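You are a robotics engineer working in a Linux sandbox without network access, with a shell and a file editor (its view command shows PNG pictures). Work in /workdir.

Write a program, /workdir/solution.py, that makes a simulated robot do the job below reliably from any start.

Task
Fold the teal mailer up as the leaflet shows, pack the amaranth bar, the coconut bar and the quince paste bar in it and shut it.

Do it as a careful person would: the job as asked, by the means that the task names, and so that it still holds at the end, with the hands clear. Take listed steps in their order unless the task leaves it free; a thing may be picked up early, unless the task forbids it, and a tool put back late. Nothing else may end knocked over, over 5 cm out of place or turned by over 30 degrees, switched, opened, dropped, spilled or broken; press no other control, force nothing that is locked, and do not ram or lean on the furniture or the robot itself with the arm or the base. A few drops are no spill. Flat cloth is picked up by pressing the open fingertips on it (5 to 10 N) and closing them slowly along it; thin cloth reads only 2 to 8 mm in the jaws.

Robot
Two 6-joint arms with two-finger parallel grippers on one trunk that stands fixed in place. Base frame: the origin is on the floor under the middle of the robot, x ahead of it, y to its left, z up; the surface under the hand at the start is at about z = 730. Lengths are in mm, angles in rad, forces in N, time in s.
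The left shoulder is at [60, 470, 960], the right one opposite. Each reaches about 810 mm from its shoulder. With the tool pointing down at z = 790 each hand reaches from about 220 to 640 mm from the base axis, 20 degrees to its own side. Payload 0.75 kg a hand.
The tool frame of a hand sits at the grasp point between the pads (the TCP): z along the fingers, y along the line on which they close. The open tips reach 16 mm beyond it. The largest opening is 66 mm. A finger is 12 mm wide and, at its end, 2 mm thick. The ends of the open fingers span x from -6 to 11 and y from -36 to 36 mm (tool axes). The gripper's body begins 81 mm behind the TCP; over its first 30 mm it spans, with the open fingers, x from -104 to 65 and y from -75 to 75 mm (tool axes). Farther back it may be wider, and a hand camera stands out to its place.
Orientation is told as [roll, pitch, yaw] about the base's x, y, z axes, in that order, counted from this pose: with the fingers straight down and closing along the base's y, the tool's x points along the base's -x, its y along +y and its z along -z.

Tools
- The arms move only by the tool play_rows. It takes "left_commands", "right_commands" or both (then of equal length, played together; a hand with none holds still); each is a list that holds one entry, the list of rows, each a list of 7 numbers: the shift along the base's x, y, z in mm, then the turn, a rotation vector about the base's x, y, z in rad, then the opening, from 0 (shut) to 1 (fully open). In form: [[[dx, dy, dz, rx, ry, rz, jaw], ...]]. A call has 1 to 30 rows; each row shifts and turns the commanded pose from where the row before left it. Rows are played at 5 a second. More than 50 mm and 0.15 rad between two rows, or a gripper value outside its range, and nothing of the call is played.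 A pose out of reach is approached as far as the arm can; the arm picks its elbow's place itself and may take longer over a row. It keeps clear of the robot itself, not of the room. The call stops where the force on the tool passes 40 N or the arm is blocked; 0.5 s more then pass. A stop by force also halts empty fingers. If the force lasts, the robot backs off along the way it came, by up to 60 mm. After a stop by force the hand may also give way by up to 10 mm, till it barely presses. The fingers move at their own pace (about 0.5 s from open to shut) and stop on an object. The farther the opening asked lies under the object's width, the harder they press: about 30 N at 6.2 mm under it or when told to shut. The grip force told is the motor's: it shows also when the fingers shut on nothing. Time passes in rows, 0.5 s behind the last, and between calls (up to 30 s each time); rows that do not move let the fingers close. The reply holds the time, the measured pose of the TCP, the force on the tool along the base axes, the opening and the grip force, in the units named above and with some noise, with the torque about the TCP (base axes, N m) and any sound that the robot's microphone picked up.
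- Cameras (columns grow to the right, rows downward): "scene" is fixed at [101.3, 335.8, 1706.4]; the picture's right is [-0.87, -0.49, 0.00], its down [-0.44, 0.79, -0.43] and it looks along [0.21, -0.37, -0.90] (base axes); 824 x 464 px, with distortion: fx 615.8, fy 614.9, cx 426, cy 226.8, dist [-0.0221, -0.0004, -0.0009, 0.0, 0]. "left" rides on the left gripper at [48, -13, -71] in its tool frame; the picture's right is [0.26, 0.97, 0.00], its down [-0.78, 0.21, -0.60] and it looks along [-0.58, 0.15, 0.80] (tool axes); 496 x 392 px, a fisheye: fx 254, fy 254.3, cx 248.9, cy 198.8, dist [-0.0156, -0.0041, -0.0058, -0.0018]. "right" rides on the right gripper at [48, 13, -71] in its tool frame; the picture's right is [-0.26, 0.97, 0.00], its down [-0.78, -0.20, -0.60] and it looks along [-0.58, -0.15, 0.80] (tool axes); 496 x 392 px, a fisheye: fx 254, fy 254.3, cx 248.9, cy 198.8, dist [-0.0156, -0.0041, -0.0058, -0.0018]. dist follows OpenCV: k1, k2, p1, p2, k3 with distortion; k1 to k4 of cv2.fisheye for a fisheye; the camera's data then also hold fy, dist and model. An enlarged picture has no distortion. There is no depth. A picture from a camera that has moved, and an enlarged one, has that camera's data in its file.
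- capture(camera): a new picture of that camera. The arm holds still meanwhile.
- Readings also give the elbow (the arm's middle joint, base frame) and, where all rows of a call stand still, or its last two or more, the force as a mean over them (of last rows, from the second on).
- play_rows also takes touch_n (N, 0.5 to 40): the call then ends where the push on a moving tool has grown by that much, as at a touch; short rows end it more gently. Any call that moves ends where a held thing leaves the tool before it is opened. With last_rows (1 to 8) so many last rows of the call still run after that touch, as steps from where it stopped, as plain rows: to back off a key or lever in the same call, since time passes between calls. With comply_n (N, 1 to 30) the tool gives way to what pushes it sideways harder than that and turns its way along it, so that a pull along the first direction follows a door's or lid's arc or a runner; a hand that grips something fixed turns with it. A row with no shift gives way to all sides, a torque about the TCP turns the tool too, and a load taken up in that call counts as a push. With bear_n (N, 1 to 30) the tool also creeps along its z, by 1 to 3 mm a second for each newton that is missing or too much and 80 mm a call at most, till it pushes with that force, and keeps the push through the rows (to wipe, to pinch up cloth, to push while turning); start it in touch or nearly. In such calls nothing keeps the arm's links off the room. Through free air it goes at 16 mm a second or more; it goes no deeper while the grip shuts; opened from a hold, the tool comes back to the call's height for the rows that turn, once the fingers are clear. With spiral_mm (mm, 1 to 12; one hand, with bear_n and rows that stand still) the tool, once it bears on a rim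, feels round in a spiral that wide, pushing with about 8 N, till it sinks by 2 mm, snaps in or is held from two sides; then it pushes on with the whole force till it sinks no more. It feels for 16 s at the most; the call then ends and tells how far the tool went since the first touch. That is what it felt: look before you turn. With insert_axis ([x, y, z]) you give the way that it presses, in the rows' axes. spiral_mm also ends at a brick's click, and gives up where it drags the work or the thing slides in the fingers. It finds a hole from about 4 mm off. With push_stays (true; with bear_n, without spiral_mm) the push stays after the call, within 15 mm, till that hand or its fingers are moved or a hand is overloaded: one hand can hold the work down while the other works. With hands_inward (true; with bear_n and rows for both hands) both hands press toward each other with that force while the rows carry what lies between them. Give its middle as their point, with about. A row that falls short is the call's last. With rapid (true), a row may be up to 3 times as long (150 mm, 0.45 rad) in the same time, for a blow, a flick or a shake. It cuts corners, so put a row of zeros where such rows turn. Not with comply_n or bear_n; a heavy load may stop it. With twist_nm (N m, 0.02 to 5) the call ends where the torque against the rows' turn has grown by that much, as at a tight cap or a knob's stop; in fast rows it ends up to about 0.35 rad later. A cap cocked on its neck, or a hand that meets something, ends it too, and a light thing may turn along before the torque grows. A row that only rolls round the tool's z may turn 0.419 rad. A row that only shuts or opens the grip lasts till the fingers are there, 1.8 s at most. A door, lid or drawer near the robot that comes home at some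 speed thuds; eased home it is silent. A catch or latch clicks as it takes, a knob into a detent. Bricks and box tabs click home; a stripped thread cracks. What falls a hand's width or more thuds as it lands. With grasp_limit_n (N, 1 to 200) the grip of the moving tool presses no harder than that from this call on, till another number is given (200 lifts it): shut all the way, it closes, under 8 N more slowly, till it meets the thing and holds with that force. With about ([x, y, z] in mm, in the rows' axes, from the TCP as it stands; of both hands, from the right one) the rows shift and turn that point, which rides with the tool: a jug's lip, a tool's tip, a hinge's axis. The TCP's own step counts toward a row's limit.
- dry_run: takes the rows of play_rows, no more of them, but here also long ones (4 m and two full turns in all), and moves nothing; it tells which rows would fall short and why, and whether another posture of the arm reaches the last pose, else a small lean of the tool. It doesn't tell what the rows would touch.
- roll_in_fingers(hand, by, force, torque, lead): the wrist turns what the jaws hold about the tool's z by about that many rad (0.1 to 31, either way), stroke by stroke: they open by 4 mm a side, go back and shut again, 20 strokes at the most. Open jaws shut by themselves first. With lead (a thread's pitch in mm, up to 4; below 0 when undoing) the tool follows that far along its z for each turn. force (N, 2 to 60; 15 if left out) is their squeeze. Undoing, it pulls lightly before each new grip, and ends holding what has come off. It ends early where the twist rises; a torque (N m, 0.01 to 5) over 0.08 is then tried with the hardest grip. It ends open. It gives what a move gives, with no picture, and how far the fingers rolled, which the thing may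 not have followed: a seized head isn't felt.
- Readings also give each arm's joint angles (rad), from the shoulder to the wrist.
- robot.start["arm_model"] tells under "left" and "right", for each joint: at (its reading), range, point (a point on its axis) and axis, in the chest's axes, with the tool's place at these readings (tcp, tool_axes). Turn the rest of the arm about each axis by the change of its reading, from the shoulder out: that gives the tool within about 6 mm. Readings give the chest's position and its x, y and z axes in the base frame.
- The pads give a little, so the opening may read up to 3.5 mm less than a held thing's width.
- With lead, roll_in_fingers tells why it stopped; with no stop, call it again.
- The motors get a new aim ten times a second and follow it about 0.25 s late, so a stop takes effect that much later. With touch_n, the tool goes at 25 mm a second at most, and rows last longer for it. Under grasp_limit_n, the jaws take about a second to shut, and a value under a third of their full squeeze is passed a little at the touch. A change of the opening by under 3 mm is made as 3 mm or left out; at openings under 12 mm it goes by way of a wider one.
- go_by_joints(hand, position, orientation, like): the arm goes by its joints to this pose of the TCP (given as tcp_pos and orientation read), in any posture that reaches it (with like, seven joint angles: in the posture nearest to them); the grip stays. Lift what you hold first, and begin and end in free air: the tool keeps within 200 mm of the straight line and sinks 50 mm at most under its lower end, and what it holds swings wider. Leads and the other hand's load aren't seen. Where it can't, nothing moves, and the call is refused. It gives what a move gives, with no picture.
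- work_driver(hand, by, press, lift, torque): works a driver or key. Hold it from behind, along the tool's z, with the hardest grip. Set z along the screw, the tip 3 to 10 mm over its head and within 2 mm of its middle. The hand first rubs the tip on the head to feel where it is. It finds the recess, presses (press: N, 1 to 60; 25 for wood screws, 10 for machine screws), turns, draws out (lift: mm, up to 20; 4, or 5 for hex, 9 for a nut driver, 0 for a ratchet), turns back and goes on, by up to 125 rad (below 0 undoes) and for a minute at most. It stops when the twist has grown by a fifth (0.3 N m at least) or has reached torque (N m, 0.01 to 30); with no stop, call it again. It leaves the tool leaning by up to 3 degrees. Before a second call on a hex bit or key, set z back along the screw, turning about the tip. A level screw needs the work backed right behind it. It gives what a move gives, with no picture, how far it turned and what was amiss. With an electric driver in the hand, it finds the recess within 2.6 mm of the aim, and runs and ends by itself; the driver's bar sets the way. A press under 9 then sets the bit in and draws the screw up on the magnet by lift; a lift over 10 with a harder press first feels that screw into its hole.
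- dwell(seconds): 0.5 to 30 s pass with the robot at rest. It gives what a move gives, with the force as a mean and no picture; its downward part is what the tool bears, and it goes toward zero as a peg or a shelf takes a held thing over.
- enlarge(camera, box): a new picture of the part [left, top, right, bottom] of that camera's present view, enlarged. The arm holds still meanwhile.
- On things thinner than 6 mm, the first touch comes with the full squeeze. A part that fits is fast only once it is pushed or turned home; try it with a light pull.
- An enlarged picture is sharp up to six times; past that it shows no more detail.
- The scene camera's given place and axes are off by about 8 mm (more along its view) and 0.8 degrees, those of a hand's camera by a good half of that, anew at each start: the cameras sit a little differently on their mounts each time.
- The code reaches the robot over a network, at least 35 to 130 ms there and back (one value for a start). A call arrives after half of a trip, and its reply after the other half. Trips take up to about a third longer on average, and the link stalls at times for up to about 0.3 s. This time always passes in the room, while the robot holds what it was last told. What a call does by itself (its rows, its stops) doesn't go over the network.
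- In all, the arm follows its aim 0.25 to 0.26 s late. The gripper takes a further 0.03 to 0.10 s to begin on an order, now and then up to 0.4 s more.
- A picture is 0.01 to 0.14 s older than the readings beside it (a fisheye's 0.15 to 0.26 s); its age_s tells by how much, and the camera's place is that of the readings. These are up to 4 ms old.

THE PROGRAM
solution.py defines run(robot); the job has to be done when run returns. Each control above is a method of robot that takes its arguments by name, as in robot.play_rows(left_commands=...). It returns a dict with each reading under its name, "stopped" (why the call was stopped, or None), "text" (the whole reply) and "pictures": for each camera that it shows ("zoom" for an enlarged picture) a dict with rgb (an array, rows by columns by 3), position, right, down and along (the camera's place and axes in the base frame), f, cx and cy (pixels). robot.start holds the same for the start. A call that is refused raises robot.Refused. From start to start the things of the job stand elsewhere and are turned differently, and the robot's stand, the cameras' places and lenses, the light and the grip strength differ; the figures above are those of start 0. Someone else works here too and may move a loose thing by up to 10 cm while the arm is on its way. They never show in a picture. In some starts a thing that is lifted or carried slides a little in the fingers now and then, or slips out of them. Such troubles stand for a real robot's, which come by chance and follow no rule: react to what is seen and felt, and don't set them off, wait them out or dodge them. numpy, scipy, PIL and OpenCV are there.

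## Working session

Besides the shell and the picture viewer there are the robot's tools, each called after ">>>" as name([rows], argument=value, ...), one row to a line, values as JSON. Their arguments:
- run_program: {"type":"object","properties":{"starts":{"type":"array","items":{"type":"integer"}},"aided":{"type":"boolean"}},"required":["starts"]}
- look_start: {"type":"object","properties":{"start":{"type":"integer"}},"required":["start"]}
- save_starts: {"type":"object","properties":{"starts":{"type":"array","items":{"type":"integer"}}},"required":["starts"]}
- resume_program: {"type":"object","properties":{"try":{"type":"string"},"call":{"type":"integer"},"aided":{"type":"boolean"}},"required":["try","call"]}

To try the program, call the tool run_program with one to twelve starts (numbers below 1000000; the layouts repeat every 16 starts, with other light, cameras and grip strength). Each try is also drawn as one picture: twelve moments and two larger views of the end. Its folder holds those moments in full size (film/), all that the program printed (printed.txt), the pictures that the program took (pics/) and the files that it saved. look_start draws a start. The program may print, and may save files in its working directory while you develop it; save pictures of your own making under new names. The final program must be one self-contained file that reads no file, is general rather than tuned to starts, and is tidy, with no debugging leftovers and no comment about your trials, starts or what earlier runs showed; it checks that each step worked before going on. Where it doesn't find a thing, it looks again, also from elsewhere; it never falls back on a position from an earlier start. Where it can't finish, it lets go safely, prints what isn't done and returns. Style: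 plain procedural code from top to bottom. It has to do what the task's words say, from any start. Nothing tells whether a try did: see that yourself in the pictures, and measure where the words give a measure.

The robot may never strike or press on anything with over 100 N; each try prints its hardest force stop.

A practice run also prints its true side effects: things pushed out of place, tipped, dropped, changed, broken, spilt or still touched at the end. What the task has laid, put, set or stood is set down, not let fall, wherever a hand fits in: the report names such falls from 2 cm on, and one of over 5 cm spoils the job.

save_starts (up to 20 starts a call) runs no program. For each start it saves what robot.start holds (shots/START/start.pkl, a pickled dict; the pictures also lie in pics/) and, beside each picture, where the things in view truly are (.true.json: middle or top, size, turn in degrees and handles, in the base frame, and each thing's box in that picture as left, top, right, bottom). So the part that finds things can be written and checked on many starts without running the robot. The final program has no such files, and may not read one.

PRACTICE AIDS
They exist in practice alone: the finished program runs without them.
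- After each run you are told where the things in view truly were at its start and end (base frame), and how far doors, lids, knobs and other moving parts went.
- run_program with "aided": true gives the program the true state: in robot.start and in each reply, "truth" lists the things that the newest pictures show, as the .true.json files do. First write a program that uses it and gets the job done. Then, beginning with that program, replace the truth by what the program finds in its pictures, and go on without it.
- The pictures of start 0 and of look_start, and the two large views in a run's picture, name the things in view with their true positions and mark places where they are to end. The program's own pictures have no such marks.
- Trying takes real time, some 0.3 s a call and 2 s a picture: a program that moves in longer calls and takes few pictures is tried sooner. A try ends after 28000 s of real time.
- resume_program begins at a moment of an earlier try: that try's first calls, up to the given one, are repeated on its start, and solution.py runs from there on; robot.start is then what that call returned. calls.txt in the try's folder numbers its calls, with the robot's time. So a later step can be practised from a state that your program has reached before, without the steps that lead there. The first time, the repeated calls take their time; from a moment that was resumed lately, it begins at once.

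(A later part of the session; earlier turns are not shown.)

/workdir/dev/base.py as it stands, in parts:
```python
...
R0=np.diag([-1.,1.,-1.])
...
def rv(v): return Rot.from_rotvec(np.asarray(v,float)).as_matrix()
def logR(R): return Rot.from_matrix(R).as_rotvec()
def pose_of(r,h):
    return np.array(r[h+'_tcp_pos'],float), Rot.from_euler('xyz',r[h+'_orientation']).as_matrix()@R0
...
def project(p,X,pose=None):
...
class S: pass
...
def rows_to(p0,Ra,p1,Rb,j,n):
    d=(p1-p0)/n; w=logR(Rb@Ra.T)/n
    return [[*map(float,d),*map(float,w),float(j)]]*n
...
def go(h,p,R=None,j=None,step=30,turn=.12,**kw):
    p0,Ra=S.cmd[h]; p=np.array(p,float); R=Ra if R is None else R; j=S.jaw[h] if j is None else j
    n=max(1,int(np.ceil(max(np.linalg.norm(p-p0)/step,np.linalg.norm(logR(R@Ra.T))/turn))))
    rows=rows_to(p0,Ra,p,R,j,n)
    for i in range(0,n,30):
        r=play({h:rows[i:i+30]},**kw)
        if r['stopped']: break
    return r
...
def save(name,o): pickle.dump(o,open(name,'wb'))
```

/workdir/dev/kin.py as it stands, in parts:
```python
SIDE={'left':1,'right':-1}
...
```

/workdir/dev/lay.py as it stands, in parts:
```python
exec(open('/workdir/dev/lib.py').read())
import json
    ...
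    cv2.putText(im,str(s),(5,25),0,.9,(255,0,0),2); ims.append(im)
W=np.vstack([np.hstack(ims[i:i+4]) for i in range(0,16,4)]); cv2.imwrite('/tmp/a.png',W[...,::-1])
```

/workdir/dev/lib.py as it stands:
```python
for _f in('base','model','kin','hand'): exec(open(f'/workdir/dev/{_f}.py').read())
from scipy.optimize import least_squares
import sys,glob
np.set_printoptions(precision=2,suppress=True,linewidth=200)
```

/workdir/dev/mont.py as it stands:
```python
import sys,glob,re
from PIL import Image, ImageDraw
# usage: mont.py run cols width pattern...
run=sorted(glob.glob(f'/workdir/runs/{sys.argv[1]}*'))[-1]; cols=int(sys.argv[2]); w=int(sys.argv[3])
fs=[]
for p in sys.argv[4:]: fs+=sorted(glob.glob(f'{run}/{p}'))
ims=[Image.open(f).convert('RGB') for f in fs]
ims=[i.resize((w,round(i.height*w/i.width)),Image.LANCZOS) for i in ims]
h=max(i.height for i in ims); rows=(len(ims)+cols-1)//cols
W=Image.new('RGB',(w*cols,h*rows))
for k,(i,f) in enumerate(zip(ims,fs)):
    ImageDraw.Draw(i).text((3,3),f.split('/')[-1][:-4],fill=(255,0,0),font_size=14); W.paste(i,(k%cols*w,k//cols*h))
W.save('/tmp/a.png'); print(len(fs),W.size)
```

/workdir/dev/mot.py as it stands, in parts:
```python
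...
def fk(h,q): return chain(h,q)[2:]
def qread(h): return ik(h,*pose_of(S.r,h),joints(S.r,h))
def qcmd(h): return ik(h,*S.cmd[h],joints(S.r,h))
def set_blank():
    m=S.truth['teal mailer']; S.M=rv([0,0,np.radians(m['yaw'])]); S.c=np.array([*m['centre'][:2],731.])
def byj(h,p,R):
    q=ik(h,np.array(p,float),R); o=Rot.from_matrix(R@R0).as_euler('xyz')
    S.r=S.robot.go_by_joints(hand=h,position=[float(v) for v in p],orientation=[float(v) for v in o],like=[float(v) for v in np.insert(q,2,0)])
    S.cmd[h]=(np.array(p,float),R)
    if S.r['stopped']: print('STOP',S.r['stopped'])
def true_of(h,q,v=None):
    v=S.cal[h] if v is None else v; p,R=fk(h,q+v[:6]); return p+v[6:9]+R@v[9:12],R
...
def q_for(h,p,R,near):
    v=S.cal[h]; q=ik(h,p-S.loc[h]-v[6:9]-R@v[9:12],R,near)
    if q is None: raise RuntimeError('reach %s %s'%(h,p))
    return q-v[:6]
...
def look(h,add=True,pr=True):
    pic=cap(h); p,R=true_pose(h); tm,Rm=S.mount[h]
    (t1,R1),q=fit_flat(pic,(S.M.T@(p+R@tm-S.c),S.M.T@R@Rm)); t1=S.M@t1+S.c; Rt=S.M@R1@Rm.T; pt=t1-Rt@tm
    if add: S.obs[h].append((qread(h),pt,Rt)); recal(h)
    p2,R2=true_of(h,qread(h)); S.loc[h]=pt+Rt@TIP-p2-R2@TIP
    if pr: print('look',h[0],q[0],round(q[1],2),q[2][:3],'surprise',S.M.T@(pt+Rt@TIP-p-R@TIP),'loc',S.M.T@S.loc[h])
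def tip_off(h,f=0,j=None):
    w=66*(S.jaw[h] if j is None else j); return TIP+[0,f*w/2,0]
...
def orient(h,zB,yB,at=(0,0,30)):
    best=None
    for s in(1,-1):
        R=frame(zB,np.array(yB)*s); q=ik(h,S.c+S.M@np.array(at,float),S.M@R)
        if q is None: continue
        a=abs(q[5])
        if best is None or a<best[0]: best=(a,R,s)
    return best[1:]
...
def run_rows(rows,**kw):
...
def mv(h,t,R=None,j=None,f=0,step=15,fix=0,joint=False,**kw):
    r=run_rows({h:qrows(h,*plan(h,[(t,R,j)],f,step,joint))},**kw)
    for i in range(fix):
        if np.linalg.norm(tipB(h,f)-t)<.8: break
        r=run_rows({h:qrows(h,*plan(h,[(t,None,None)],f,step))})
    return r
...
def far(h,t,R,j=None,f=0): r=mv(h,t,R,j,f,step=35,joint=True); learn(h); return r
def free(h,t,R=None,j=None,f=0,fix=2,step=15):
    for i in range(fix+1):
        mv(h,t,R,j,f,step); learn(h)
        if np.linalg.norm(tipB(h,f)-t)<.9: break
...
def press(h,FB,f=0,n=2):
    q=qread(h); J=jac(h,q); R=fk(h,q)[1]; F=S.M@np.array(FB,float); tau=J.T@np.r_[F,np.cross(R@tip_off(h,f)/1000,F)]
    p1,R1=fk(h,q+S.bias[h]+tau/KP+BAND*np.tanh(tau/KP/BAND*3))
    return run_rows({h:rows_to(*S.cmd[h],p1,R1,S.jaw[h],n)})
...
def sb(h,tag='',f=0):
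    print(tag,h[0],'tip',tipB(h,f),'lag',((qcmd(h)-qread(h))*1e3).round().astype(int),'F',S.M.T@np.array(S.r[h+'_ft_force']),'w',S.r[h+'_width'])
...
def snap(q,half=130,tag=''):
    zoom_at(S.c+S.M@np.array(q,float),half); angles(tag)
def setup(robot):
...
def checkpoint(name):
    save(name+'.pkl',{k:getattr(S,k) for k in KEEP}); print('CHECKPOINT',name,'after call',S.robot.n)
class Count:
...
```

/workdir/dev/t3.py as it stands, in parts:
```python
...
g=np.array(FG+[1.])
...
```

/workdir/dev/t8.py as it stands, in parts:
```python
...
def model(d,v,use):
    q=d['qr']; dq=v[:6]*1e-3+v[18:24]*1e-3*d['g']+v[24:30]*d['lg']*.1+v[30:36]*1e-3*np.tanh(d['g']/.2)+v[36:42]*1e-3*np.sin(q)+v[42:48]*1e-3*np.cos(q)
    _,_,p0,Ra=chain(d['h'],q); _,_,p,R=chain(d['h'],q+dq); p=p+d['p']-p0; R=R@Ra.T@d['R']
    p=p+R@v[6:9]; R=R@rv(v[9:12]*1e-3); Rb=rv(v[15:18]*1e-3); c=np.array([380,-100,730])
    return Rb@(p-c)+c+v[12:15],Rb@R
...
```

>>> run_program(starts=[3], aided=true)

```text
start 3: the program ran to its end; ended at 48 s after 32 calls; force stops 0; side effects: none; picture: runs/010_start3/film.png
truly, at the start (base frame, mm): teal mailer middle [349.0, -111.0, 731.0], turned -68.0 degrees; amaranth bar middle [469.0, 162.0, 738.0], turned -83.0 degrees; teal mailer inside top [352.0, -110.0, 733.0], turned -68.0 degrees; coconut bar middle [371.0, 143.0, 738.0], turned 134.0 degrees; quince paste bar middle [570.0, 154.0, 738.0], turned 21.0 degrees; teal mailer front wall middle [274.0, -142.0, 731.0], turned to 0.0 degrees (shut 90.0, open 0.0); teal mailer right front ear middle [314.0, -236.0, 731.0], turned to -0.0 degrees (shut 90.0, open 0.0); teal mailer right outer wall middle [391.0, -216.0, 731.0], turned to -0.0 degrees (shut 90.0, open 0.0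); teal mailer back wall middle [424.0, -80.0, 731.0], turned to -0.0 degrees (shut 90.0, open 0.0); teal mailer right wall top middle [404.0, -246.0, 731.0], turned to -0.0 degrees (shut 90.0, open 0.0); teal mailer left front ear middle [236.0, -46.0, 731.0], turned to -0.0 degrees (shut 90.0, open 0.0); teal mailer left outer wall middle [306.0, -6.0, 731.0], turned to -0.0 degrees (shut 90.0, open 0.0); teal mailer right back ear middle [461.0, -176.0, 731.0], turned to 0.0 degrees (shut 90.0, open 0.0); teal mailer right inner wall middle [416.0, -276.0, 731.0], turned to -0.0 degrees (shut 90.0, open 0.0); teal mailer left inner wall middle [281.0, 54.0, 731.0], turned to -0.0 degrees (shut 90.0, open 0.0); teal mailer left wall top middle [293.0, 24.0, 731.0], turned to -0.0 degrees (shut 90.0, open 0.0)
truly, at the end (base frame, mm): teal mailer middle [349.0, -111.0, 731.0], turned -68.0 degrees; amaranth bar middle [469.0, 162.0, 738.0], turned -83.0 degrees; teal mailer inside top [352.0, -110.0, 733.0], turned -68.0 degrees; coconut bar middle [371.0, 143.0, 738.0], turned 134.0 degrees; quince paste bar middle [570.0, 154.0, 738.0], turned 21.0 degrees; teal mailer left back ear middle [383.0, 14.0, 731.0], turned to 0.0 degrees (shut 90.0, open 0.0); teal mailer back wall middle [424.0, -80.0, 731.0], turned to -0.0 degrees (shut 90.0, open 0.0); teal mailer left lid wing middle [462.0, 36.0, 731.0], turned to 0.0 degrees (shut 90.0, open 0.0); teal mailer left outer wall middle [306.0, -6.0, 731.0], turned to -0.0 degrees (shut 90.0, open 0.0); teal mailer lid middle [497.0, -50.0, 731.0], turned to -0.0 degrees (shut 90.0, open 0.0); teal mailer left wall top middle [293.0, 24.0, 731.0], turned to -0.0 degrees (shut 90.0, open 0.0); teal mailer left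 inner wall middle [281.0, 54.0, 731.0], turned to -0.0 degrees (shut 90.0, open 0.0); teal mailer right back ear middle [461.0, -176.0, 731.0], turned to 0.0 degrees (shut 90.0, open 0.0); teal mailer tuck flap middle [567.0, -22.0, 731.0], turned to -0.0 degrees (shut 90.0, open 0.0); teal mailer left front ear middle [236.0, -46.0, 731.0], turned to -0.0 degrees (shut 90.0, open 0.0); teal mailer right lid wing middle [533.0, -137.0, 731.0], turned to 0.0 degrees (shut 90.0, open 0.0)
truly, parts that move: teal mailer front wall turns from 90 (shut) to 0 (open) degrees: 0 at the start, 0 to 0 on the way, 0 at the end; teal mailer right front ear turns from 90 (shut) to 0 (open) degrees: -0 at the start, -0 to -0 on the way, -0 at the end; teal mailer right outer wall turns from 90 (shut) to 0 (open) degrees: -0 at the start, -0 to -0 on the way, -0 at the end; teal mailer back wall turns from 90 (shut) to 0 (open) degrees: -0 at the start, -0 to -0 on the way, -0 at the end; teal mailer right wall top turns from 90 (shut) to 0 (open) degrees: -0 at the start, -0 to -0 on the way, -0 at the end; teal mailer left front ear turns from 90 (shut) to 0 (open) degrees: -0 at the start, -0 to -0 on the way, -0 at the end; teal mailer left outer wall turns from 90 (shut) to 0 (open) degrees: -0 at the start, -0 to -0 on the way, -0 at the end; teal mailer right back ear turns from 90 (shut) to 0 (open) degrees: 0 at the start, 0 to 0 on the way, 0 at the end
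mount left [-4.5  3.3 -1.2] [-0.1  0.1 -0.5] 0.11
left [-16.8  -0.2  16.   51.8  -8.5 -13. ] [ 2.2  2.   2.2 -0.2  0.5 -0.4]
 l tip [-24.   73.8  99.1] lag [  3  -7 -14  -5   2   7] F [-6.7 -0.4 -0.1] w 63.1
mount right [6.4 2.7 0.7] [-0.3  0.2  0.1] 0.09
right [ -4.6  -2.6   3.   19.2 -23.1  16.4] [-3.9 -0.1 -0.9  0.1  0.2 -0.2]
 r tip [ 68.7  36.7 101.8] lag [  3 -41 -13  -4  -5   6] F [-0.6 -0.1 -2.4] w 63.1
(243, np.float64(0.21134752303831728), array([6. , 4.9, 2.4, 0. , 0. , 0. ])) [-5.6 -5.2  1.6]
[0.6 0.8 1.8 2.2 1.3 0.1]
[ 0.6  0.8  1.8  2.2  1.3 -3. ]
[0.6 0.8 1.8 2.2 1.3 1.7]
[ 0.6  0.8  1.8  2.2  1.3 -1.4]
```

```bash
cd /workdir; cat > dev/t10.py <<'E'
exec(open('/workdir/dev/lib.py').read())
out=pickle.load(open('runs/010_start3/g.pkl','rb')); ims=[]; k=2.6
for i,(pic,pose,(p,R)) in enumerate(out):
    ax=1 if i<2 else 0
    Z,A=np.meshgrid(np.arange(-330,40,1/k),np.arange(120,-120,-1/k))
    P=p+Z.ravel()[:,None]*R[:,2]+A.ravel()[:,None]*R[:,ax]
    u=project(pic,P,pose).astype(np.float32).reshape(*Z.shape,2)
    im=cv2.remap(pic['rgb'],u[...,0],u[...,1],cv2.INTER_LINEAR); im=(255*(im/255.)**.6).astype(np.uint8)
    for z in range(-320,40,20):
        cv2.putText(im,str(z),(int((z+330)*k)-12,12),0,.4,(255,0,0))
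        for a in range(-100,120,20): cv2.circle(im,(int((z+330)*k),int((120-a)*k)),1,(255,0,0),-1)
    for a in range(-100,120,20): cv2.putText(im,'xy'[ax]+str(a),(0,int((120-a)*k)+4),0,.4,(255,0,0))
    ims.append(im)
cv2.imwrite('/tmp/a.png',np.vstack([np.hstack(ims[:2]),np.hstack(ims[2:])])[...,::-1])
E
python3 dev/t10.py
```

```text
(no output)
```

View /tmp/a.png

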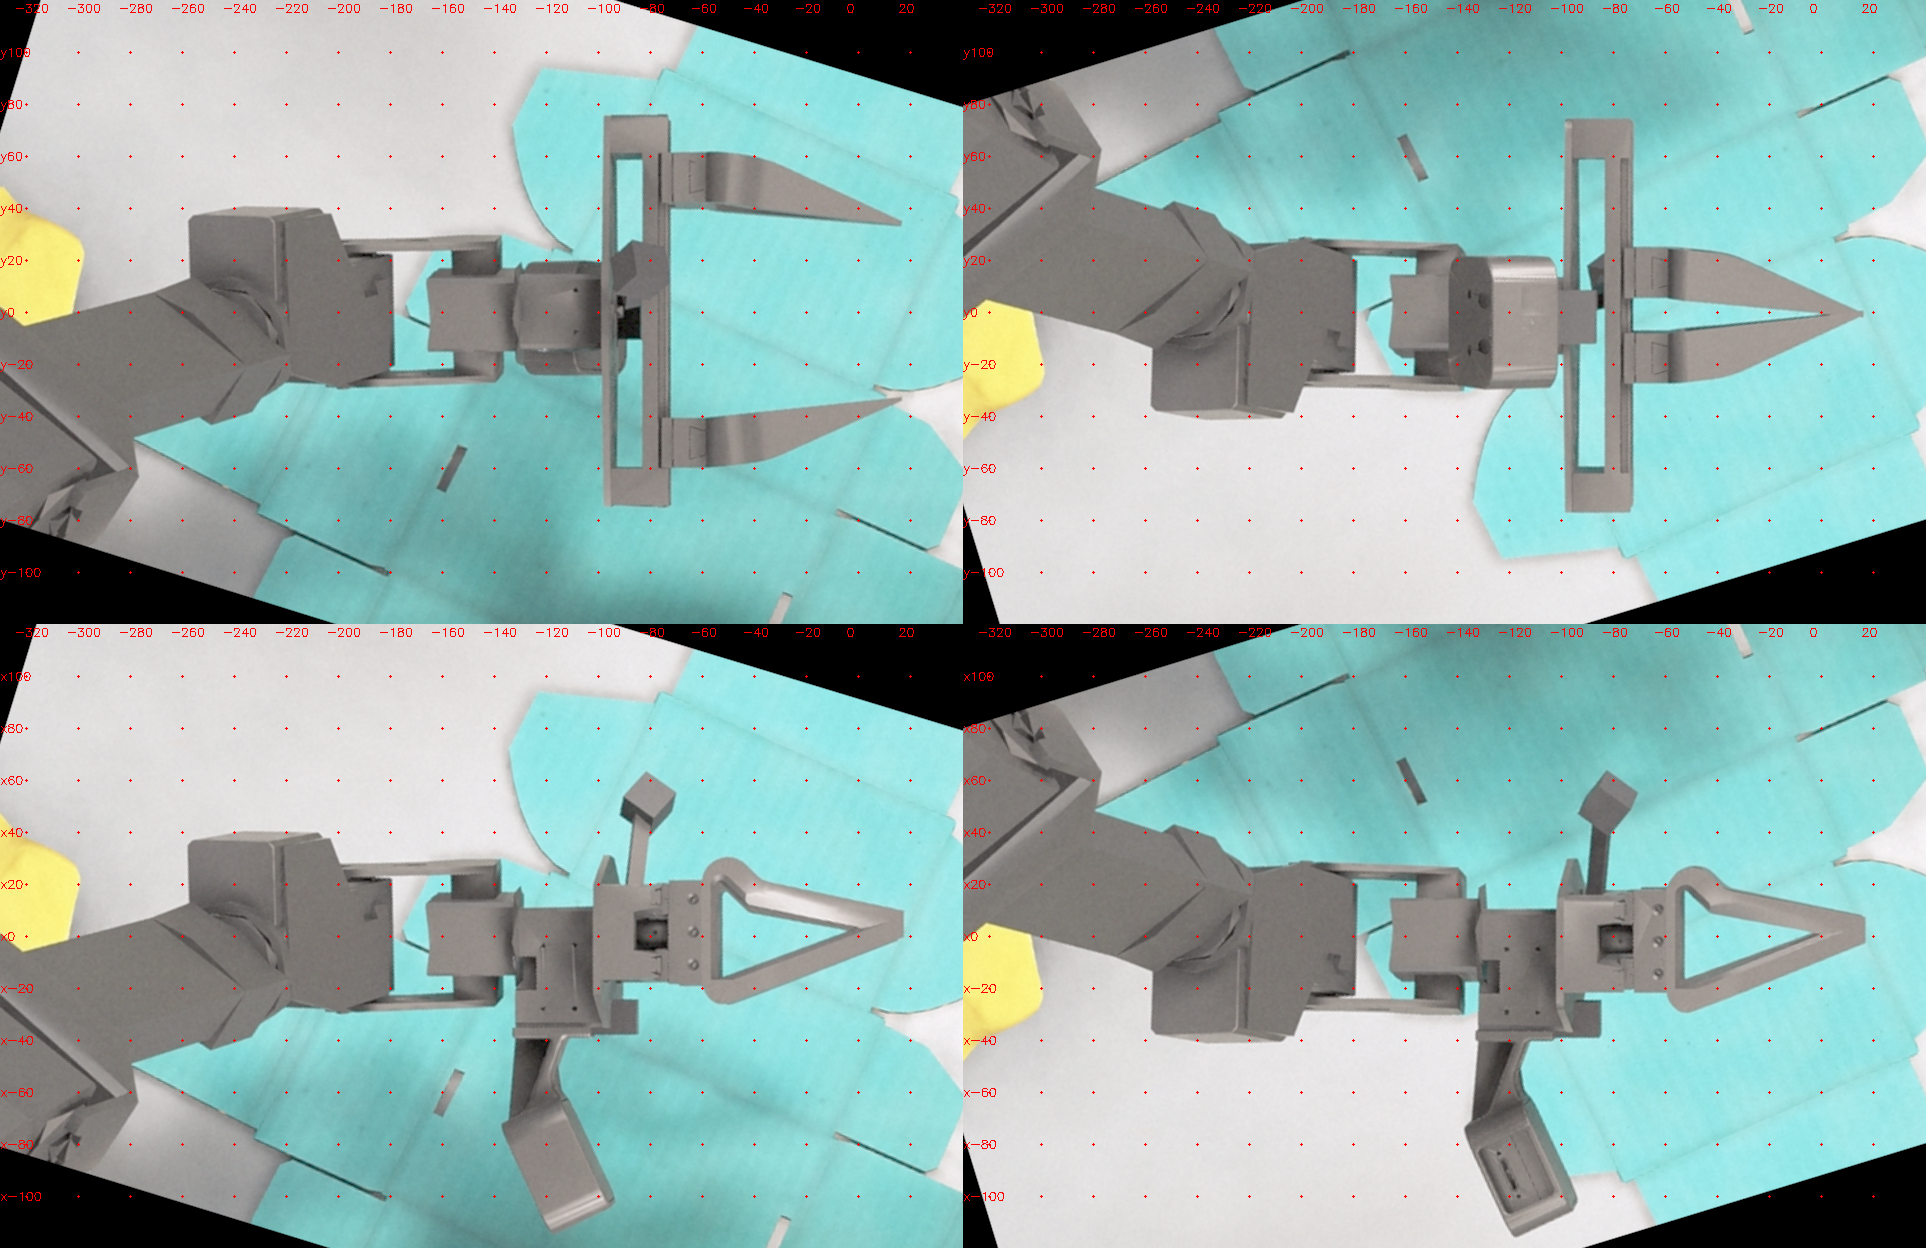

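```bash
cd /workdir; cat > dev/mk.sh <<'E'
cd /workdir; cat > solution.py <<F
import builtins
_log=open('log.txt','w')
def print(*a): builtins.print(*a,file=_log,flush=True)
F
cat dev/base.py dev/model.py dev/kin.py dev/hand.py dev/mot.py dev/mot2.py dev/$1.py >> solution.py
E
cat > dev/mot2.py <<'E'
def anchor(h):
    q=qread(h); S.qp[h]=q; S.lag[h]=qcmd(h)-q
def rows_for(h,pts,f=0,step=10):
    """continue the planned path (not the measured one)"""
    q=S.qp[h]; p,R=true_of(h,q); j=S.jaw[h]; t=p+S.loc[h]+R@tip_off(h,f); lag=S.lag[h]; ref=q.copy(); pc,Rc=S.cmd[h]; rows=[]
    for tB,RB,j1 in pts:
        RB=S.Rw[h] if RB is None else RB; S.Rw[h]=RB; R1=S.M@RB; j1=j if j1 is None else j1; t1=S.c+S.M@np.array(tB,float)
        n=int(max(np.linalg.norm(t1-t)/step,np.linalg.norm(logR(R1@R.T))/(step/150)))+1; w=logR(R1@R.T)
        for a in np.arange(1,n+1)/n:
            Ra=rv(w*a)@R; ja=j+(j1-j)*a; q=q_for(h,t+(t1-t)*a-Ra@tip_off(h,f,ja),Ra,q)
            d=q-ref; m=np.abs(d)>.0012; lag=np.where(m,np.sign(d)*BAND+S.bias[h],lag); ref=np.where(m,q,ref)
            p1,Rn=fk(h,q+lag); k=int(max(np.linalg.norm(p1-pc)/48,np.linalg.norm(logR(Rn@Rc.T))/.145))+1
            rows+=rows_to(pc,Rc,p1,Rn,ja,k); pc,Rc=p1,Rn
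        t,R,j=t1,R1,j1
    S.qp[h]=q; S.lag[h]=lag
    return rows
def on(h,*ts,R=None,j=None,f=0,step=10,**kw):
    return run_rows({h:rows_for(h,[(t,R,j) for t in ts],f,step)},**kw)
S.qp={}; S.lag={}
E
cat > dev/e7.py <<'E'
def run(robot):
    try: body(robot)
    finally: save('log.pkl',S.log)
def body(robot):
    setup(Count(robot))
    A,Hd='left','right'
    R,s=orient(Hd,[-.5,0,-1],[0,1,0]); far(Hd,[20,0,50],R,0); free(Hd,[20,0,10])
    mv(Hd,[20,0,0],step=4); press(Hd,[0,0,-18]); sb(Hd)
    R,s=orient(A,[.4,0,-1],[-1,0,0],[-200,0,30])
    far(A,[-212,-25,50],R,0); look(A); checkpoint('c1')
    def arc(phi,r): return [-146-r*np.cos(np.radians(phi)),-25,r*np.sin(np.radians(phi))]
    free(A,[-213,-25,6]); anchor(A)
    on(A,[-212,-25,-4],step=4); sb(A,'down')
    on(A,[-198,-25,-4],step=4); sb(A,'in')
    for a in(10,20,40,60):
        on(A,arc(a-5,53),arc(a,53),step=8); sb(A,'arc%d'%a); snap([-150,0,0],100)
    on(A,arc(60,80)); snap([-150,0,0],100,'rel')
    for a in(75,90,110,130):
        on(A,[-215,-25,50],[-215,-25,8]); on(A,arc(10,45),arc(30,45),arc(a-40,45),arc(a-20,45),arc(a,45)); sb(A,'push%d'%a); snap([-150,0,0],100)
        on(A,arc(a-30,45),arc(a-50,45),arc(20,60)); snap([-150,0,0],100,'rel')
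E
sh dev/mk.sh e7
```

```text
(no output)
```

>>> run_program(starts=[3], aided=true)

```text
start 3: the program ran to its end; ended at 80 s after 60 calls; force stops 0; side effects: gift box is still touched; picture: runs/011_start3/film.png
truly, at the start (base frame, mm): teal mailer middle [349.0, -111.0, 731.0], turned -68.0 degrees; amaranth bar middle [469.0, 162.0, 738.0], turned -83.0 degrees; teal mailer inside top [352.0, -110.0, 733.0], turned -68.0 degrees; coconut bar middle [371.0, 143.0, 738.0], turned 134.0 degrees; quince paste bar middle [570.0, 154.0, 738.0], turned 21.0 degrees; teal mailer front wall middle [274.0, -142.0, 731.0], turned to 0.0 degrees (shut 90.0, open 0.0); teal mailer right front ear middle [314.0, -236.0, 731.0], turned to -0.0 degrees (shut 90.0, open 0.0); teal mailer right outer wall middle [391.0, -216.0, 731.0], turned to -0.0 degrees (shut 90.0, open 0.0); teal mailer back wall middle [424.0, -80.0, 731.0], turned to -0.0 degrees (shut 90.0, open 0.0); teal mailer right wall top middle [404.0, -246.0, 731.0], turned to -0.0 degrees (shut 90.0, open 0.0); teal mailer left front ear middle [236.0, -46.0, 731.0], turned to -0.0 degrees (shut 90.0, open 0.0); teal mailer left outer wall middle [306.0, -6.0, 731.0], turned to -0.0 degrees (shut 90.0, open 0.0); teal mailer right back ear middle [461.0, -176.0, 731.0], turned to 0.0 degrees (shut 90.0, open 0.0); teal mailer right inner wall middle [416.0, -276.0, 731.0], turned to -0.0 degrees (shut 90.0, open 0.0); teal mailer left inner wall middle [281.0, 54.0, 731.0], turned to -0.0 degrees (shut 90.0, open 0.0); teal mailer left wall top middle [293.0, 24.0, 731.0], turned to -0.0 degrees (shut 90.0, open 0.0)
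truly, at the end (base frame, mm): teal mailer middle [349.0, -110.0, 731.0], turned -68.0 degrees; amaranth bar middle [469.0, 162.0, 738.0], turned -83.0 degrees; teal mailer inside top [353.0, -108.0, 733.0], turned -68.0 degrees; coconut bar middle [371.0, 143.0, 738.0], turned 134.0 degrees; quince paste bar middle [570.0, 154.0, 738.0], turned 21.0 degrees; teal mailer left inner wall middle [282.0, 55.0, 732.0], turned to -0.0 degrees (shut 90.0, open 0.0); teal mailer right outer wall middle [392.0, -215.0, 732.0], turned to 0.0 degrees (shut 90.0, open 0.0); teal mailer front wall middle [274.0, -140.0, 732.0], turned to 0.0 degrees (shut 90.0, open 0.0); teal mailer back wall middle [424.0, -79.0, 731.0], turned to 0.0 degrees (shut 90.0, open 0.0); teal mailer left wall top middle [294.0, 25.0, 732.0], turned to -0.0 degrees (shut 90.0, open 0.0); teal mailer right back ear middle [461.0, -175.0, 732.0], turned to 0.0 degrees (shut 90.0, open 0.0); teal mailer right front ear middle [314.0, -235.0, 732.0], turned to 0.0 degrees (shut 90.0, open 0.0); teal mailer left outer wall middle [307.0, -5.0, 732.0], turned to 0.0 degrees (shut 90.0, open 0.0); teal mailer right wall top middle [404.0, -245.0, 732.0], turned to -0.0 degrees (shut 90.0, open 0.0); teal mailer left front ear middle [237.0, -45.0, 732.0], turned to 0.0 degrees (shut 90.0, open 0.0); teal mailer right inner wall middle [416.0, -275.0, 732.0], turned to -0.0 degrees (shut 90.0, open 0.0)
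truly, parts that move: teal mailer front wall turns from 90 (shut) to 0 (open) degrees: 0 at the start, 0 to 0 on the way, 0 at the end; teal mailer right front ear turns from 90 (shut) to 0 (open) degrees: -0 at the start, -0 to -0 on the way, 0 at the end; teal mailer right outer wall turns from 90 (shut) to 0 (open) degrees: -0 at the start, -0 to -0 on the way, 0 at the end; teal mailer back wall turns from 90 (shut) to 0 (open) degrees: -0 at the start, -0 to -0 on the way, 0 at the end; teal mailer right wall top turns from 90 (shut) to 0 (open) degrees: -0 at the start, -0 to -0 on the way, -0 at the end; teal mailer left front ear turns from 90 (shut) to 0 (open) degrees: -0 at the start, -0 to -0 on the way, 0 at the end; teal mailer left outer wall turns from 90 (shut) to 0 (open) degrees: -0 at the start, -0 to -0 on the way, 0 at the end; teal mailer right back ear turns from 90 (shut) to 0 (open) degrees: 0 at the start, 0 to 0 on the way, 0 at the end
```

```bash
cd /workdir; tail -n +7 runs/011_start3/log.txt | cut -c1-200; python3 dev/mont.py 011 5 390 'pics/*_zoom.png'
```

```text
 r tip [18.6  1.9  2.6] lag [  0  30  19 -23  -5   6] F [ 0.2  6.3 25.2] w 0.0
look l 76 0.13 [0.7 1.  2. ] surprise [3.2 1.8 0.4] loc [ 0.8  1.4 -0. ]
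CHECKPOINT c1 after call 25
down l tip [-214.9  -25.3   16.6] lag [   9  149  -25   67 -171  -62] F [-1.5 -0.3  2.1] w 0.0
in l tip [-205.5  -26.    12.8] lag [  10  143  -38   31 -153  -24] F [-5.6  0.4  1.4] w 0.0
arc10 l tip [-200.5  -26.9   28.4] lag [   7   96  -18   25 -164  -17] F [-0.7 -0.7 -4. ] w 0.0
 | [349.0, -110.0, 731.0] -68.0 0 {}
arc20 l tip [-197.4  -27.2   37.9] lag [   7   95  -15   16 -165   -8] F [-1.6  0.9 -3.5] w 0.0
 | [349.0, -110.0, 731.0] -68.0 0 {}
arc40 l tip [-186.9  -27.8   52.2] lag [   8   84   -4    2 -166    6] F [-1.2  0.7 -3.5] w 0.0
 | [349.0, -110.0, 731.0] -68.0 0 {}
arc60 l tip [-175.1  -28.4   60.4] lag [   9  120   -6   -9 -163   14] F [-5.2 -0.6 -0.5] w 0.0
 | [349.0, -110.0, 731.0] -68.0 0 {}
rel | [349.0, -110.0, 731.0] -68.0 0 {}
push75 l tip [-161.1  -28.6   56.1] lag [   9  117  -15  -16 -148   24] F [-4.7 -0.2  1.3] w 0.0
 | [349.0, -110.0, 731.0] -68.0 0 {}
rel | [349.0, -110.0, 731.0] -68.0 0 {}
push90 l tip [-150.2  -28.3   57.5] lag [  10  117  -16  -15 -149   22] F [-5.   0.6  1.4] w 0.0
 | [349.0, -110.0, 731.0] -68.0 0 {}
rel | [349.0, -110.0, 731.0] -68.0 0 {}
push110 l tip [-134.5  -28.9   53.8] lag [   9  113  -16  -16 -146   22] F [-5.3 -0.1  1.2] w 0.0
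 | [349.0, -110.0, 731.0] -68.0 0 {}
rel | [349.0, -110.0, 731.0] -68.0 0 {}
push130 l tip [-122.   -29.5   43.9] lag [  10  110  -19  -23 -142   31] F [-5.7  0.3  0. ] w 0.0
 | [349.0, -110.0, 731.0] -68.0 0 {}
rel | [349.0, -110.0, 731.0] -68.0 0 {}
13 (1950, 654)
```

View /tmp/a.png

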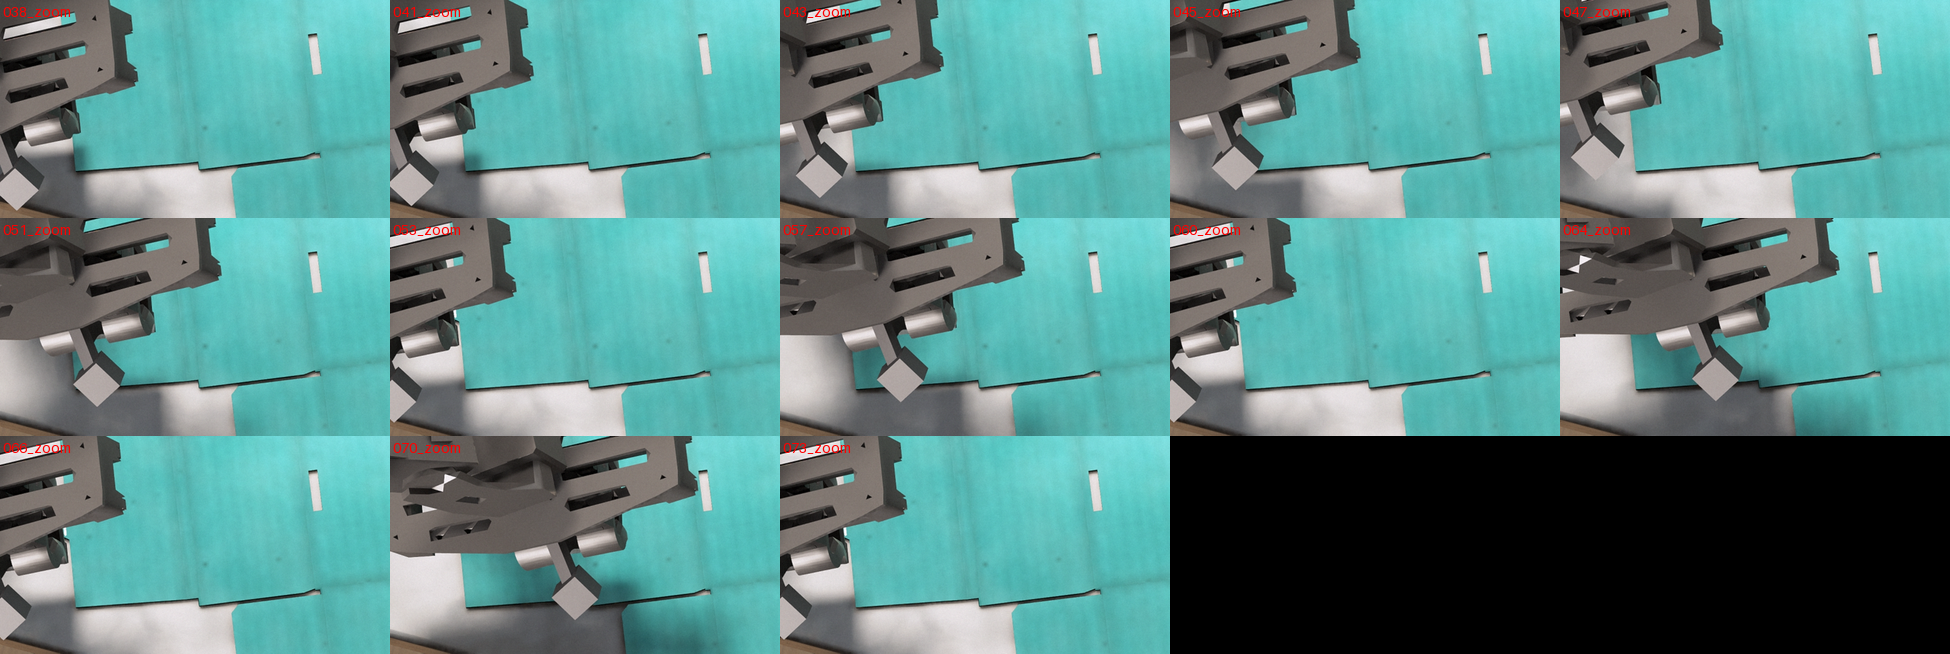

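```bash
cd /workdir; sed -n 24,32p runs/011_start3/calls.txt | cut -c1-250; cat > dev/t11.py <<'E'
exec(open('/workdir/dev/lib.py').read())
L=pickle.load(open('runs/011_start3/log.pkl','rb'))
for c,r in L[12:20]:
    h='left'; p,R=pose_of(r,h); print(c[h][0],p,np.degrees(logR(R@c[h][1].T)),[k for k in r if not k.startswith(('left','right','chest'))])
print(L[17][1]['text'])
E
python3 dev/t11.py; cat dev/t9.py dev/t7.py
```

```text
24 36.0 s play_rows
25 36.1 s capture
26 37.4 s play_rows
27 38.2 s play_rows
28 39.0 s play_rows
29 40.0 s play_rows
30 41.4 s play_rows
31 42.6 s play_rows
32 42.7 s enlarge
[333.65 189.86 987.46] [333.1 189.2 975.8] [1.4  1.07 0.09] ['stopped', 'text', 'clock']
[241.9   76.74 795.46] [243.6  78.1 795.6] [ 0.18  0.24 -0.1 ] ['stopped', 'text', 'clock']
[237.08  75.77 752.99] [239.   77.4 765.7] [0.46 0.35 0.22] ['stopped', 'text', 'clock']
[237.02  75.17 743.32] [238.9  77.6 765.4] [0.78 0.46 0.17] ['stopped', 'text', 'clock']
[240.22  68.09 737.6 ] [238.6  78.1 764.3] [2.05 1.17 0.14] ['stopped', 'text', 'clock']
[240.92  68.13 718.43] [238.5  78.1 764.2] [ 2.3   1.49 -0.08] ['stopped', 'text', 'clock']
[244.63  56.12 716.92] [241.6  69.1 760.5] [ 2.34  1.35 -0.06] ['stopped', 'text', 'clock']
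[248.75  46.53 750.49] [242.9  64.5 776.1] [ 4.44  2.13 -0.22] ['stopped', 'text', 'clock']
clock: 40.0
left_tcp_pos: [238.5, 78.1, 764.2]
left_orientation: [-0.377, -0.023, 0.332]
left_ft_force: [-0.8, 1.3, 2.1]
left_wrist_torque: [0.06, 0.01, -0.03]
left_width: 0.0
left_gripper_force: 25.0
left_joint angles: [1.134, 0.476, 0.0, 2.077, 0.08, 0.213, 1.386]
left_elbow: [140.1, 297.1, 1199.0]
left hand out of reach, approached as far as the arm can: row 2 (row 2: the arm would meet the robot's body; short by 4.0 mm and 0.0 rad)
right_tcp_pos: [359.8, -138.9, 747.4]
right_orientation: [-0.003, 0.47, -1.145]
right_ft_force: [3.6, 4.3, 23.9]
right_wrist_torque: [0.22, 0.09, 0.01]
right_width: 0.0
right_gripper_force: 24.6
right_joint angles: [0.635, 0.665, 0.0, 1.801, 0.738, 0.721, 1.203]
right_elbow: [247.0, -332.1, 1159.0]
left joints allow a turn about the tool's z of: [0.0, -0.175]
chest position: [-0.2, 0.3, 960.0]
chest axes: [[1.0, 0.0, 0.0002], [0.0, 1.0, -0.0002], [-0.0002, 0.0002, 1.0]]
exec(open('/workdir/dev/lib.py').read())
out,truth=pickle.load(open(sorted(glob.glob('runs/*/cal.pkl'))[-1],'rb'))
m=truth['teal mailer']; M=rv([0,0,np.radians(m['yaw'])]); c=np.array([*m['centre'][:2],731.])
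mount=fit_mount('right',out[3][3],out[3][2]['right_width']); np.set_printoptions(precision=1)
for i,(h,q,r,pic) in enumerate(out):
    p,R=pose_of(r,h); qr=ik(h,p,R,q); e=''
    if pic is not None:
        tm,Rm=mount; (t1,R1),ql=fit_flat(pic,(M.T@(p+R@tm-c),M.T@R@Rm),prior=(40,.2)); t1=M@t1+c; Rt=M@R1@Rm.T; pt=t1-Rt@tm
        e=((ik(h,pt,Rt,q)-qr)*1e3).round().astype(int),(pt-p).round(1)
    if h=='right' or i%3==0: print(h[0],int(round((q[5]-out[0][1][5])*100)),((q-qr)*1e3).round().astype(int),np.array(r[h+'_ft_force']),*e)
exec(open('/workdir/dev/lib.py').read())
for run,hs in(('005_start8',SIDE),):
    out,fing,truth=pickle.load(open(f'runs/{run}/cal.pkl','rb')); st0=pickle.load(open('shots/8/start.pkl','rb'))
    for h in hs:
        D=[(cmd,r) for hh,cmd,r,pic in out if hh==h]
        Q=np.array([joints(r,h) for c,r in D]); J=[jac(h,q) for q in Q]; sg=np.tanh(np.diff(Q,axis=0,prepend=Q[:1])/.01)
        def lagq(v): return np.array([np.linalg.solve(j,np.r_[(c[0]+v[:3]-pose_of(r,h)[0])/1000,logR(c[1]@rv(v[3:6]/1e3)@pose_of(r,h)[1].T)]) for j,(c,r) in zip(J,D)])*1e3
        o=least_squares(lambda v:np.r_[((lagq(v)-v[6:12]*sg-v[12:18])/3).ravel(),v[12:18]/20],np.zeros(18),loss='soft_l1')
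        print(run,h,'off',o.x[:6],'start ori',st0[h+'_orientation'],'band',o.x[6:12],'bias',o.x[12:],'res mrad',o.fun[:-6].reshape(-1,6).std(0)*3)
        if h=='right':
            for a,b,q in list(zip(lagq(o.x),sg,Q))[:15]: print(a.round(),b.round(1),q)
```

```bash
cd /workdir; cat > dev/e8.py <<'E'
def run(robot):
    try: body(robot)
    finally: save('log.pkl',S.log)
def toB(p): return S.M.T@(np.array(p,float)-S.c)
def body(robot):
    setup(Count(robot))
    h='right'
    for name,R in(('def',R0),('rot90',rv([0,0,1.57])@R0),('tilt',rv([0,-.5,0])@R0),('side',rv([.6,0,0])@R0)):
        for z in(750,800,880):
            p0,Ra=S.cmd[h]; rows=rows_to(p0,Ra,np.array([400,-150,z]),R,0,1)+[[-10.,0,0,0,0,0,0]]*25
            r=S.robot.dry_run(right_commands=[rows]); print(name,z,r['text'][:170].replace('\n',' '))
    R,s=orient(h,[0,0,-1],[1,0,0]); far(h,[0,20,50],R,1); look(h); free(h,[0,20,10]); anchor(h)
    on(h,[0,20,-4],step=4); sb(h)
    a=np.radians(-90); M1=rv([0,0,a]); c1=np.array([400,-100,731])
    on(h,toB(c1+M1@[0,20,-4]),R=S.M.T@M1@R); sb(h); snap([0,0,0],200)
    on(h,toB(c1+M1@[0,20,40])); sb(h); snap([0,0,0],200)
    set_blank(); rng=np.random.default_rng(0)
    for h in SIDE:
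      byj(h,[330,250*SIDE[h]-60,980],R0)
    for h in SIDE:
      for i in range(12):
        s=SIDE[h]; far(h,toB([rng.uniform(330,520),s*rng.uniform(0,120)-30,rng.uniform(790,900)]),S.M.T@rv([-s*rng.uniform(.3,.8),0,0])@rv([0,rng.uniform(-.3,.3),rng.uniform(-.8,.8)])@R0)
        for k in range(2): go(h,S.cmd[h][0]+rng.normal(0,5,3))
      far(h,toB([330,250*SIDE[h]-60,980]),S.M.T@R0)
E
sh dev/mk.sh e8
```

```text
(no output)
```

>>> run_program(starts=[3], aided=true)

```text
start 3: the program crashed; ended at 45 s after 45 calls; force stops 0; side effects: none; picture: runs/012_start3/film.png
truly, at the start (base frame, mm): teal mailer middle [349.0, -111.0, 731.0], turned -68.0 degrees; amaranth bar middle [469.0, 162.0, 738.0], turned -83.0 degrees; teal mailer inside top [352.0, -110.0, 733.0], turned -68.0 degrees; coconut bar middle [371.0, 143.0, 738.0], turned 134.0 degrees; quince paste bar middle [570.0, 154.0, 738.0], turned 21.0 degrees; teal mailer front wall middle [274.0, -142.0, 731.0], turned to 0.0 degrees (shut 90.0, open 0.0); teal mailer right front ear middle [314.0, -236.0, 731.0], turned to -0.0 degrees (shut 90.0, open 0.0); teal mailer right outer wall middle [391.0, -216.0, 731.0], turned to -0.0 degrees (shut 90.0, open 0.0); teal mailer back wall middle [424.0, -80.0, 731.0], turned to -0.0 degrees (shut 90.0, open 0.0); teal mailer right wall top middle [404.0, -246.0, 731.0], turned to -0.0 degrees (shut 90.0, open 0.0); teal mailer left front ear middle [236.0, -46.0, 731.0], turned to -0.0 degrees (shut 90.0, open 0.0); teal mailer left outer wall middle [306.0, -6.0, 731.0], turned to -0.0 degrees (shut 90.0, open 0.0); teal mailer right back ear middle [461.0, -176.0, 731.0], turned to 0.0 degrees (shut 90.0, open 0.0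); teal mailer right inner wall middle [416.0, -276.0, 731.0], turned to -0.0 degrees (shut 90.0, open 0.0); teal mailer left inner wall middle [281.0, 54.0, 731.0], turned to -0.0 degrees (shut 90.0, open 0.0); teal mailer left wall top middle [293.0, 24.0, 731.0], turned to -0.0 degrees (shut 90.0, open 0.0)
truly, at the end (base frame, mm): teal mailer middle [386.0, -99.0, 731.0], turned -74.0 degrees; amaranth bar middle [469.0, 162.0, 738.0], turned -83.0 degrees; teal mailer inside top [390.0, -98.0, 733.0], turned -74.0 degrees; coconut bar middle [371.0, 143.0, 738.0], turned 134.0 degrees; quince paste bar middle [570.0, 154.0, 738.0], turned 21.0 degrees; teal mailer left back ear middle [434.0, 22.0, 732.0], turned to 0.0 degrees (shut 90.0, open 0.0); teal mailer left lid wing middle [515.0, 35.0, 732.0], turned to 0.0 degrees (shut 90.0, open 0.0); teal mailer back wall middle [464.0, -76.0, 731.0], turned to -0.0 degrees (shut 90.0, open 0.0); teal mailer lid middle [540.0, -54.0, 731.0], turned to 0.0 degrees (shut 90.0, open 0.0); teal mailer left outer wall middle [355.0, 10.0, 732.0], turned to 0.0 degrees (shut 90.0, open 0.0); teal mailer left wall top middle [346.0, 41.0, 732.0], turned to 0.0 degrees (shut 90.0, open 0.0); teal mailer left inner wall middle [337.0, 72.0, 732.0], turned to -0.0 degrees (shut 90.0, open 0.0); teal mailer tuck flap middle [613.0, -33.0, 732.0], turned to 0.0 degrees (shut 90.0, open 0.0); teal mailer left front ear middle [281.0, -23.0, 732.0], turned to 0.0 degrees (shut 90.0, open 0.0); teal mailer right lid wing middle [567.0, -144.0, 732.0], turned to 0.0 degrees (shut 90.0, open 0.0); teal mailer right back ear middle [491.0, -175.0, 732.0], turned to 0.0 degrees (shut 90.0, open 0.0)
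truly, parts that move: teal mailer front wall turns from 90 (shut) to 0 (open) degrees: 0 at the start, 0 to 0 on the way, 0 at the end; teal mailer right front ear turns from 90 (shut) to 0 (open) degrees: -0 at the start, -0 to -0 on the way, 0 at the end; teal mailer right outer wall turns from 90 (shut) to 0 (open) degrees: -0 at the start, -0 to -0 on the way, 0 at the end; teal mailer back wall turns from 90 (shut) to 0 (open) degrees: -0 at the start, -0 to -0 on the way, -0 at the end; teal mailer right wall top turns from 90 (shut) to 0 (open) degrees: -0 at the start, -0 to -0 on the way, 0 at the end; teal mailer left front ear turns from 90 (shut) to 0 (open) degrees: -0 at the start, -0 to -0 on the way, 0 at the end; teal mailer left outer wall turns from 90 (shut) to 0 (open) degrees: -0 at the start, -0 to -0 on the way, 0 at the end; teal mailer right back ear turns from 90 (shut) to 0 (open) degrees: 0 at the start, 0 to 0 on the way, 0 at the end
Traceback (most recent call last):
  File "solution.py", line 366, in run
    try: body(robot)
         ~~~~^^^^^^^
  File "solution.py", line 386, in body
    s=SIDE[h]; far(h,toB([rng.uniform(330,520),s*rng.uniform(0,120)-30,rng.uniform(790,900)]),S.M.T@rv([-s*rng.uniform(.3,.8),0,0])@rv([0,rng.uniform(-.3,.3),rng.uniform(-.8,.8)])@R0)
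               ~~~^^^^^^^^^^^^^^^^^^^^^^^^^^^^^^^^^^^^^^^^^^^^^^^^^^^^^^^^^^^^^^^^^^^^^^^^^^^^^^^^^^^^^^^^^^^^^^^^^^^^^^^^^^^^^^^^^^^^^^^^^^^^^^^^^^^^^^^^^^^^^^^^^^^^^^^^^^^^^^^^^^^^^
  File "solution.py", line 302, in far
    def far(h,t,R,j=None,f=0): r=mv(h,t,R,j,f,step=35,joint=True); learn(h); return r
                                 ~~^^^^^^^^^^^^^^^^^^^^^^^^^^^^^^
  File "solution.py", line 293, in mv
    r=run_rows({h:qrows(h,*plan(h,[(t,R,j)],f,step,joint))},**kw)
                           ~~~~^^^^^^^^^^^^^^^^^^^^^^^^^^
  File "solution.py", line 284, in plan
    q1=q_for(h,t1-R1@tip_off(h,f,j1),R1,None); n=max(n,int(np.abs(q1-q).max()/.12)+1)
  File "solution.py", line 230, in q_for
    if q is None: raise RuntimeError('reach %s %s'%(h,p))
                  ^^^^^^^^^^^^^^^^^^^^^^^^^^^^^^^^^^^^^^^
RuntimeError: reach left [500.1 -19.5 885.1]
```

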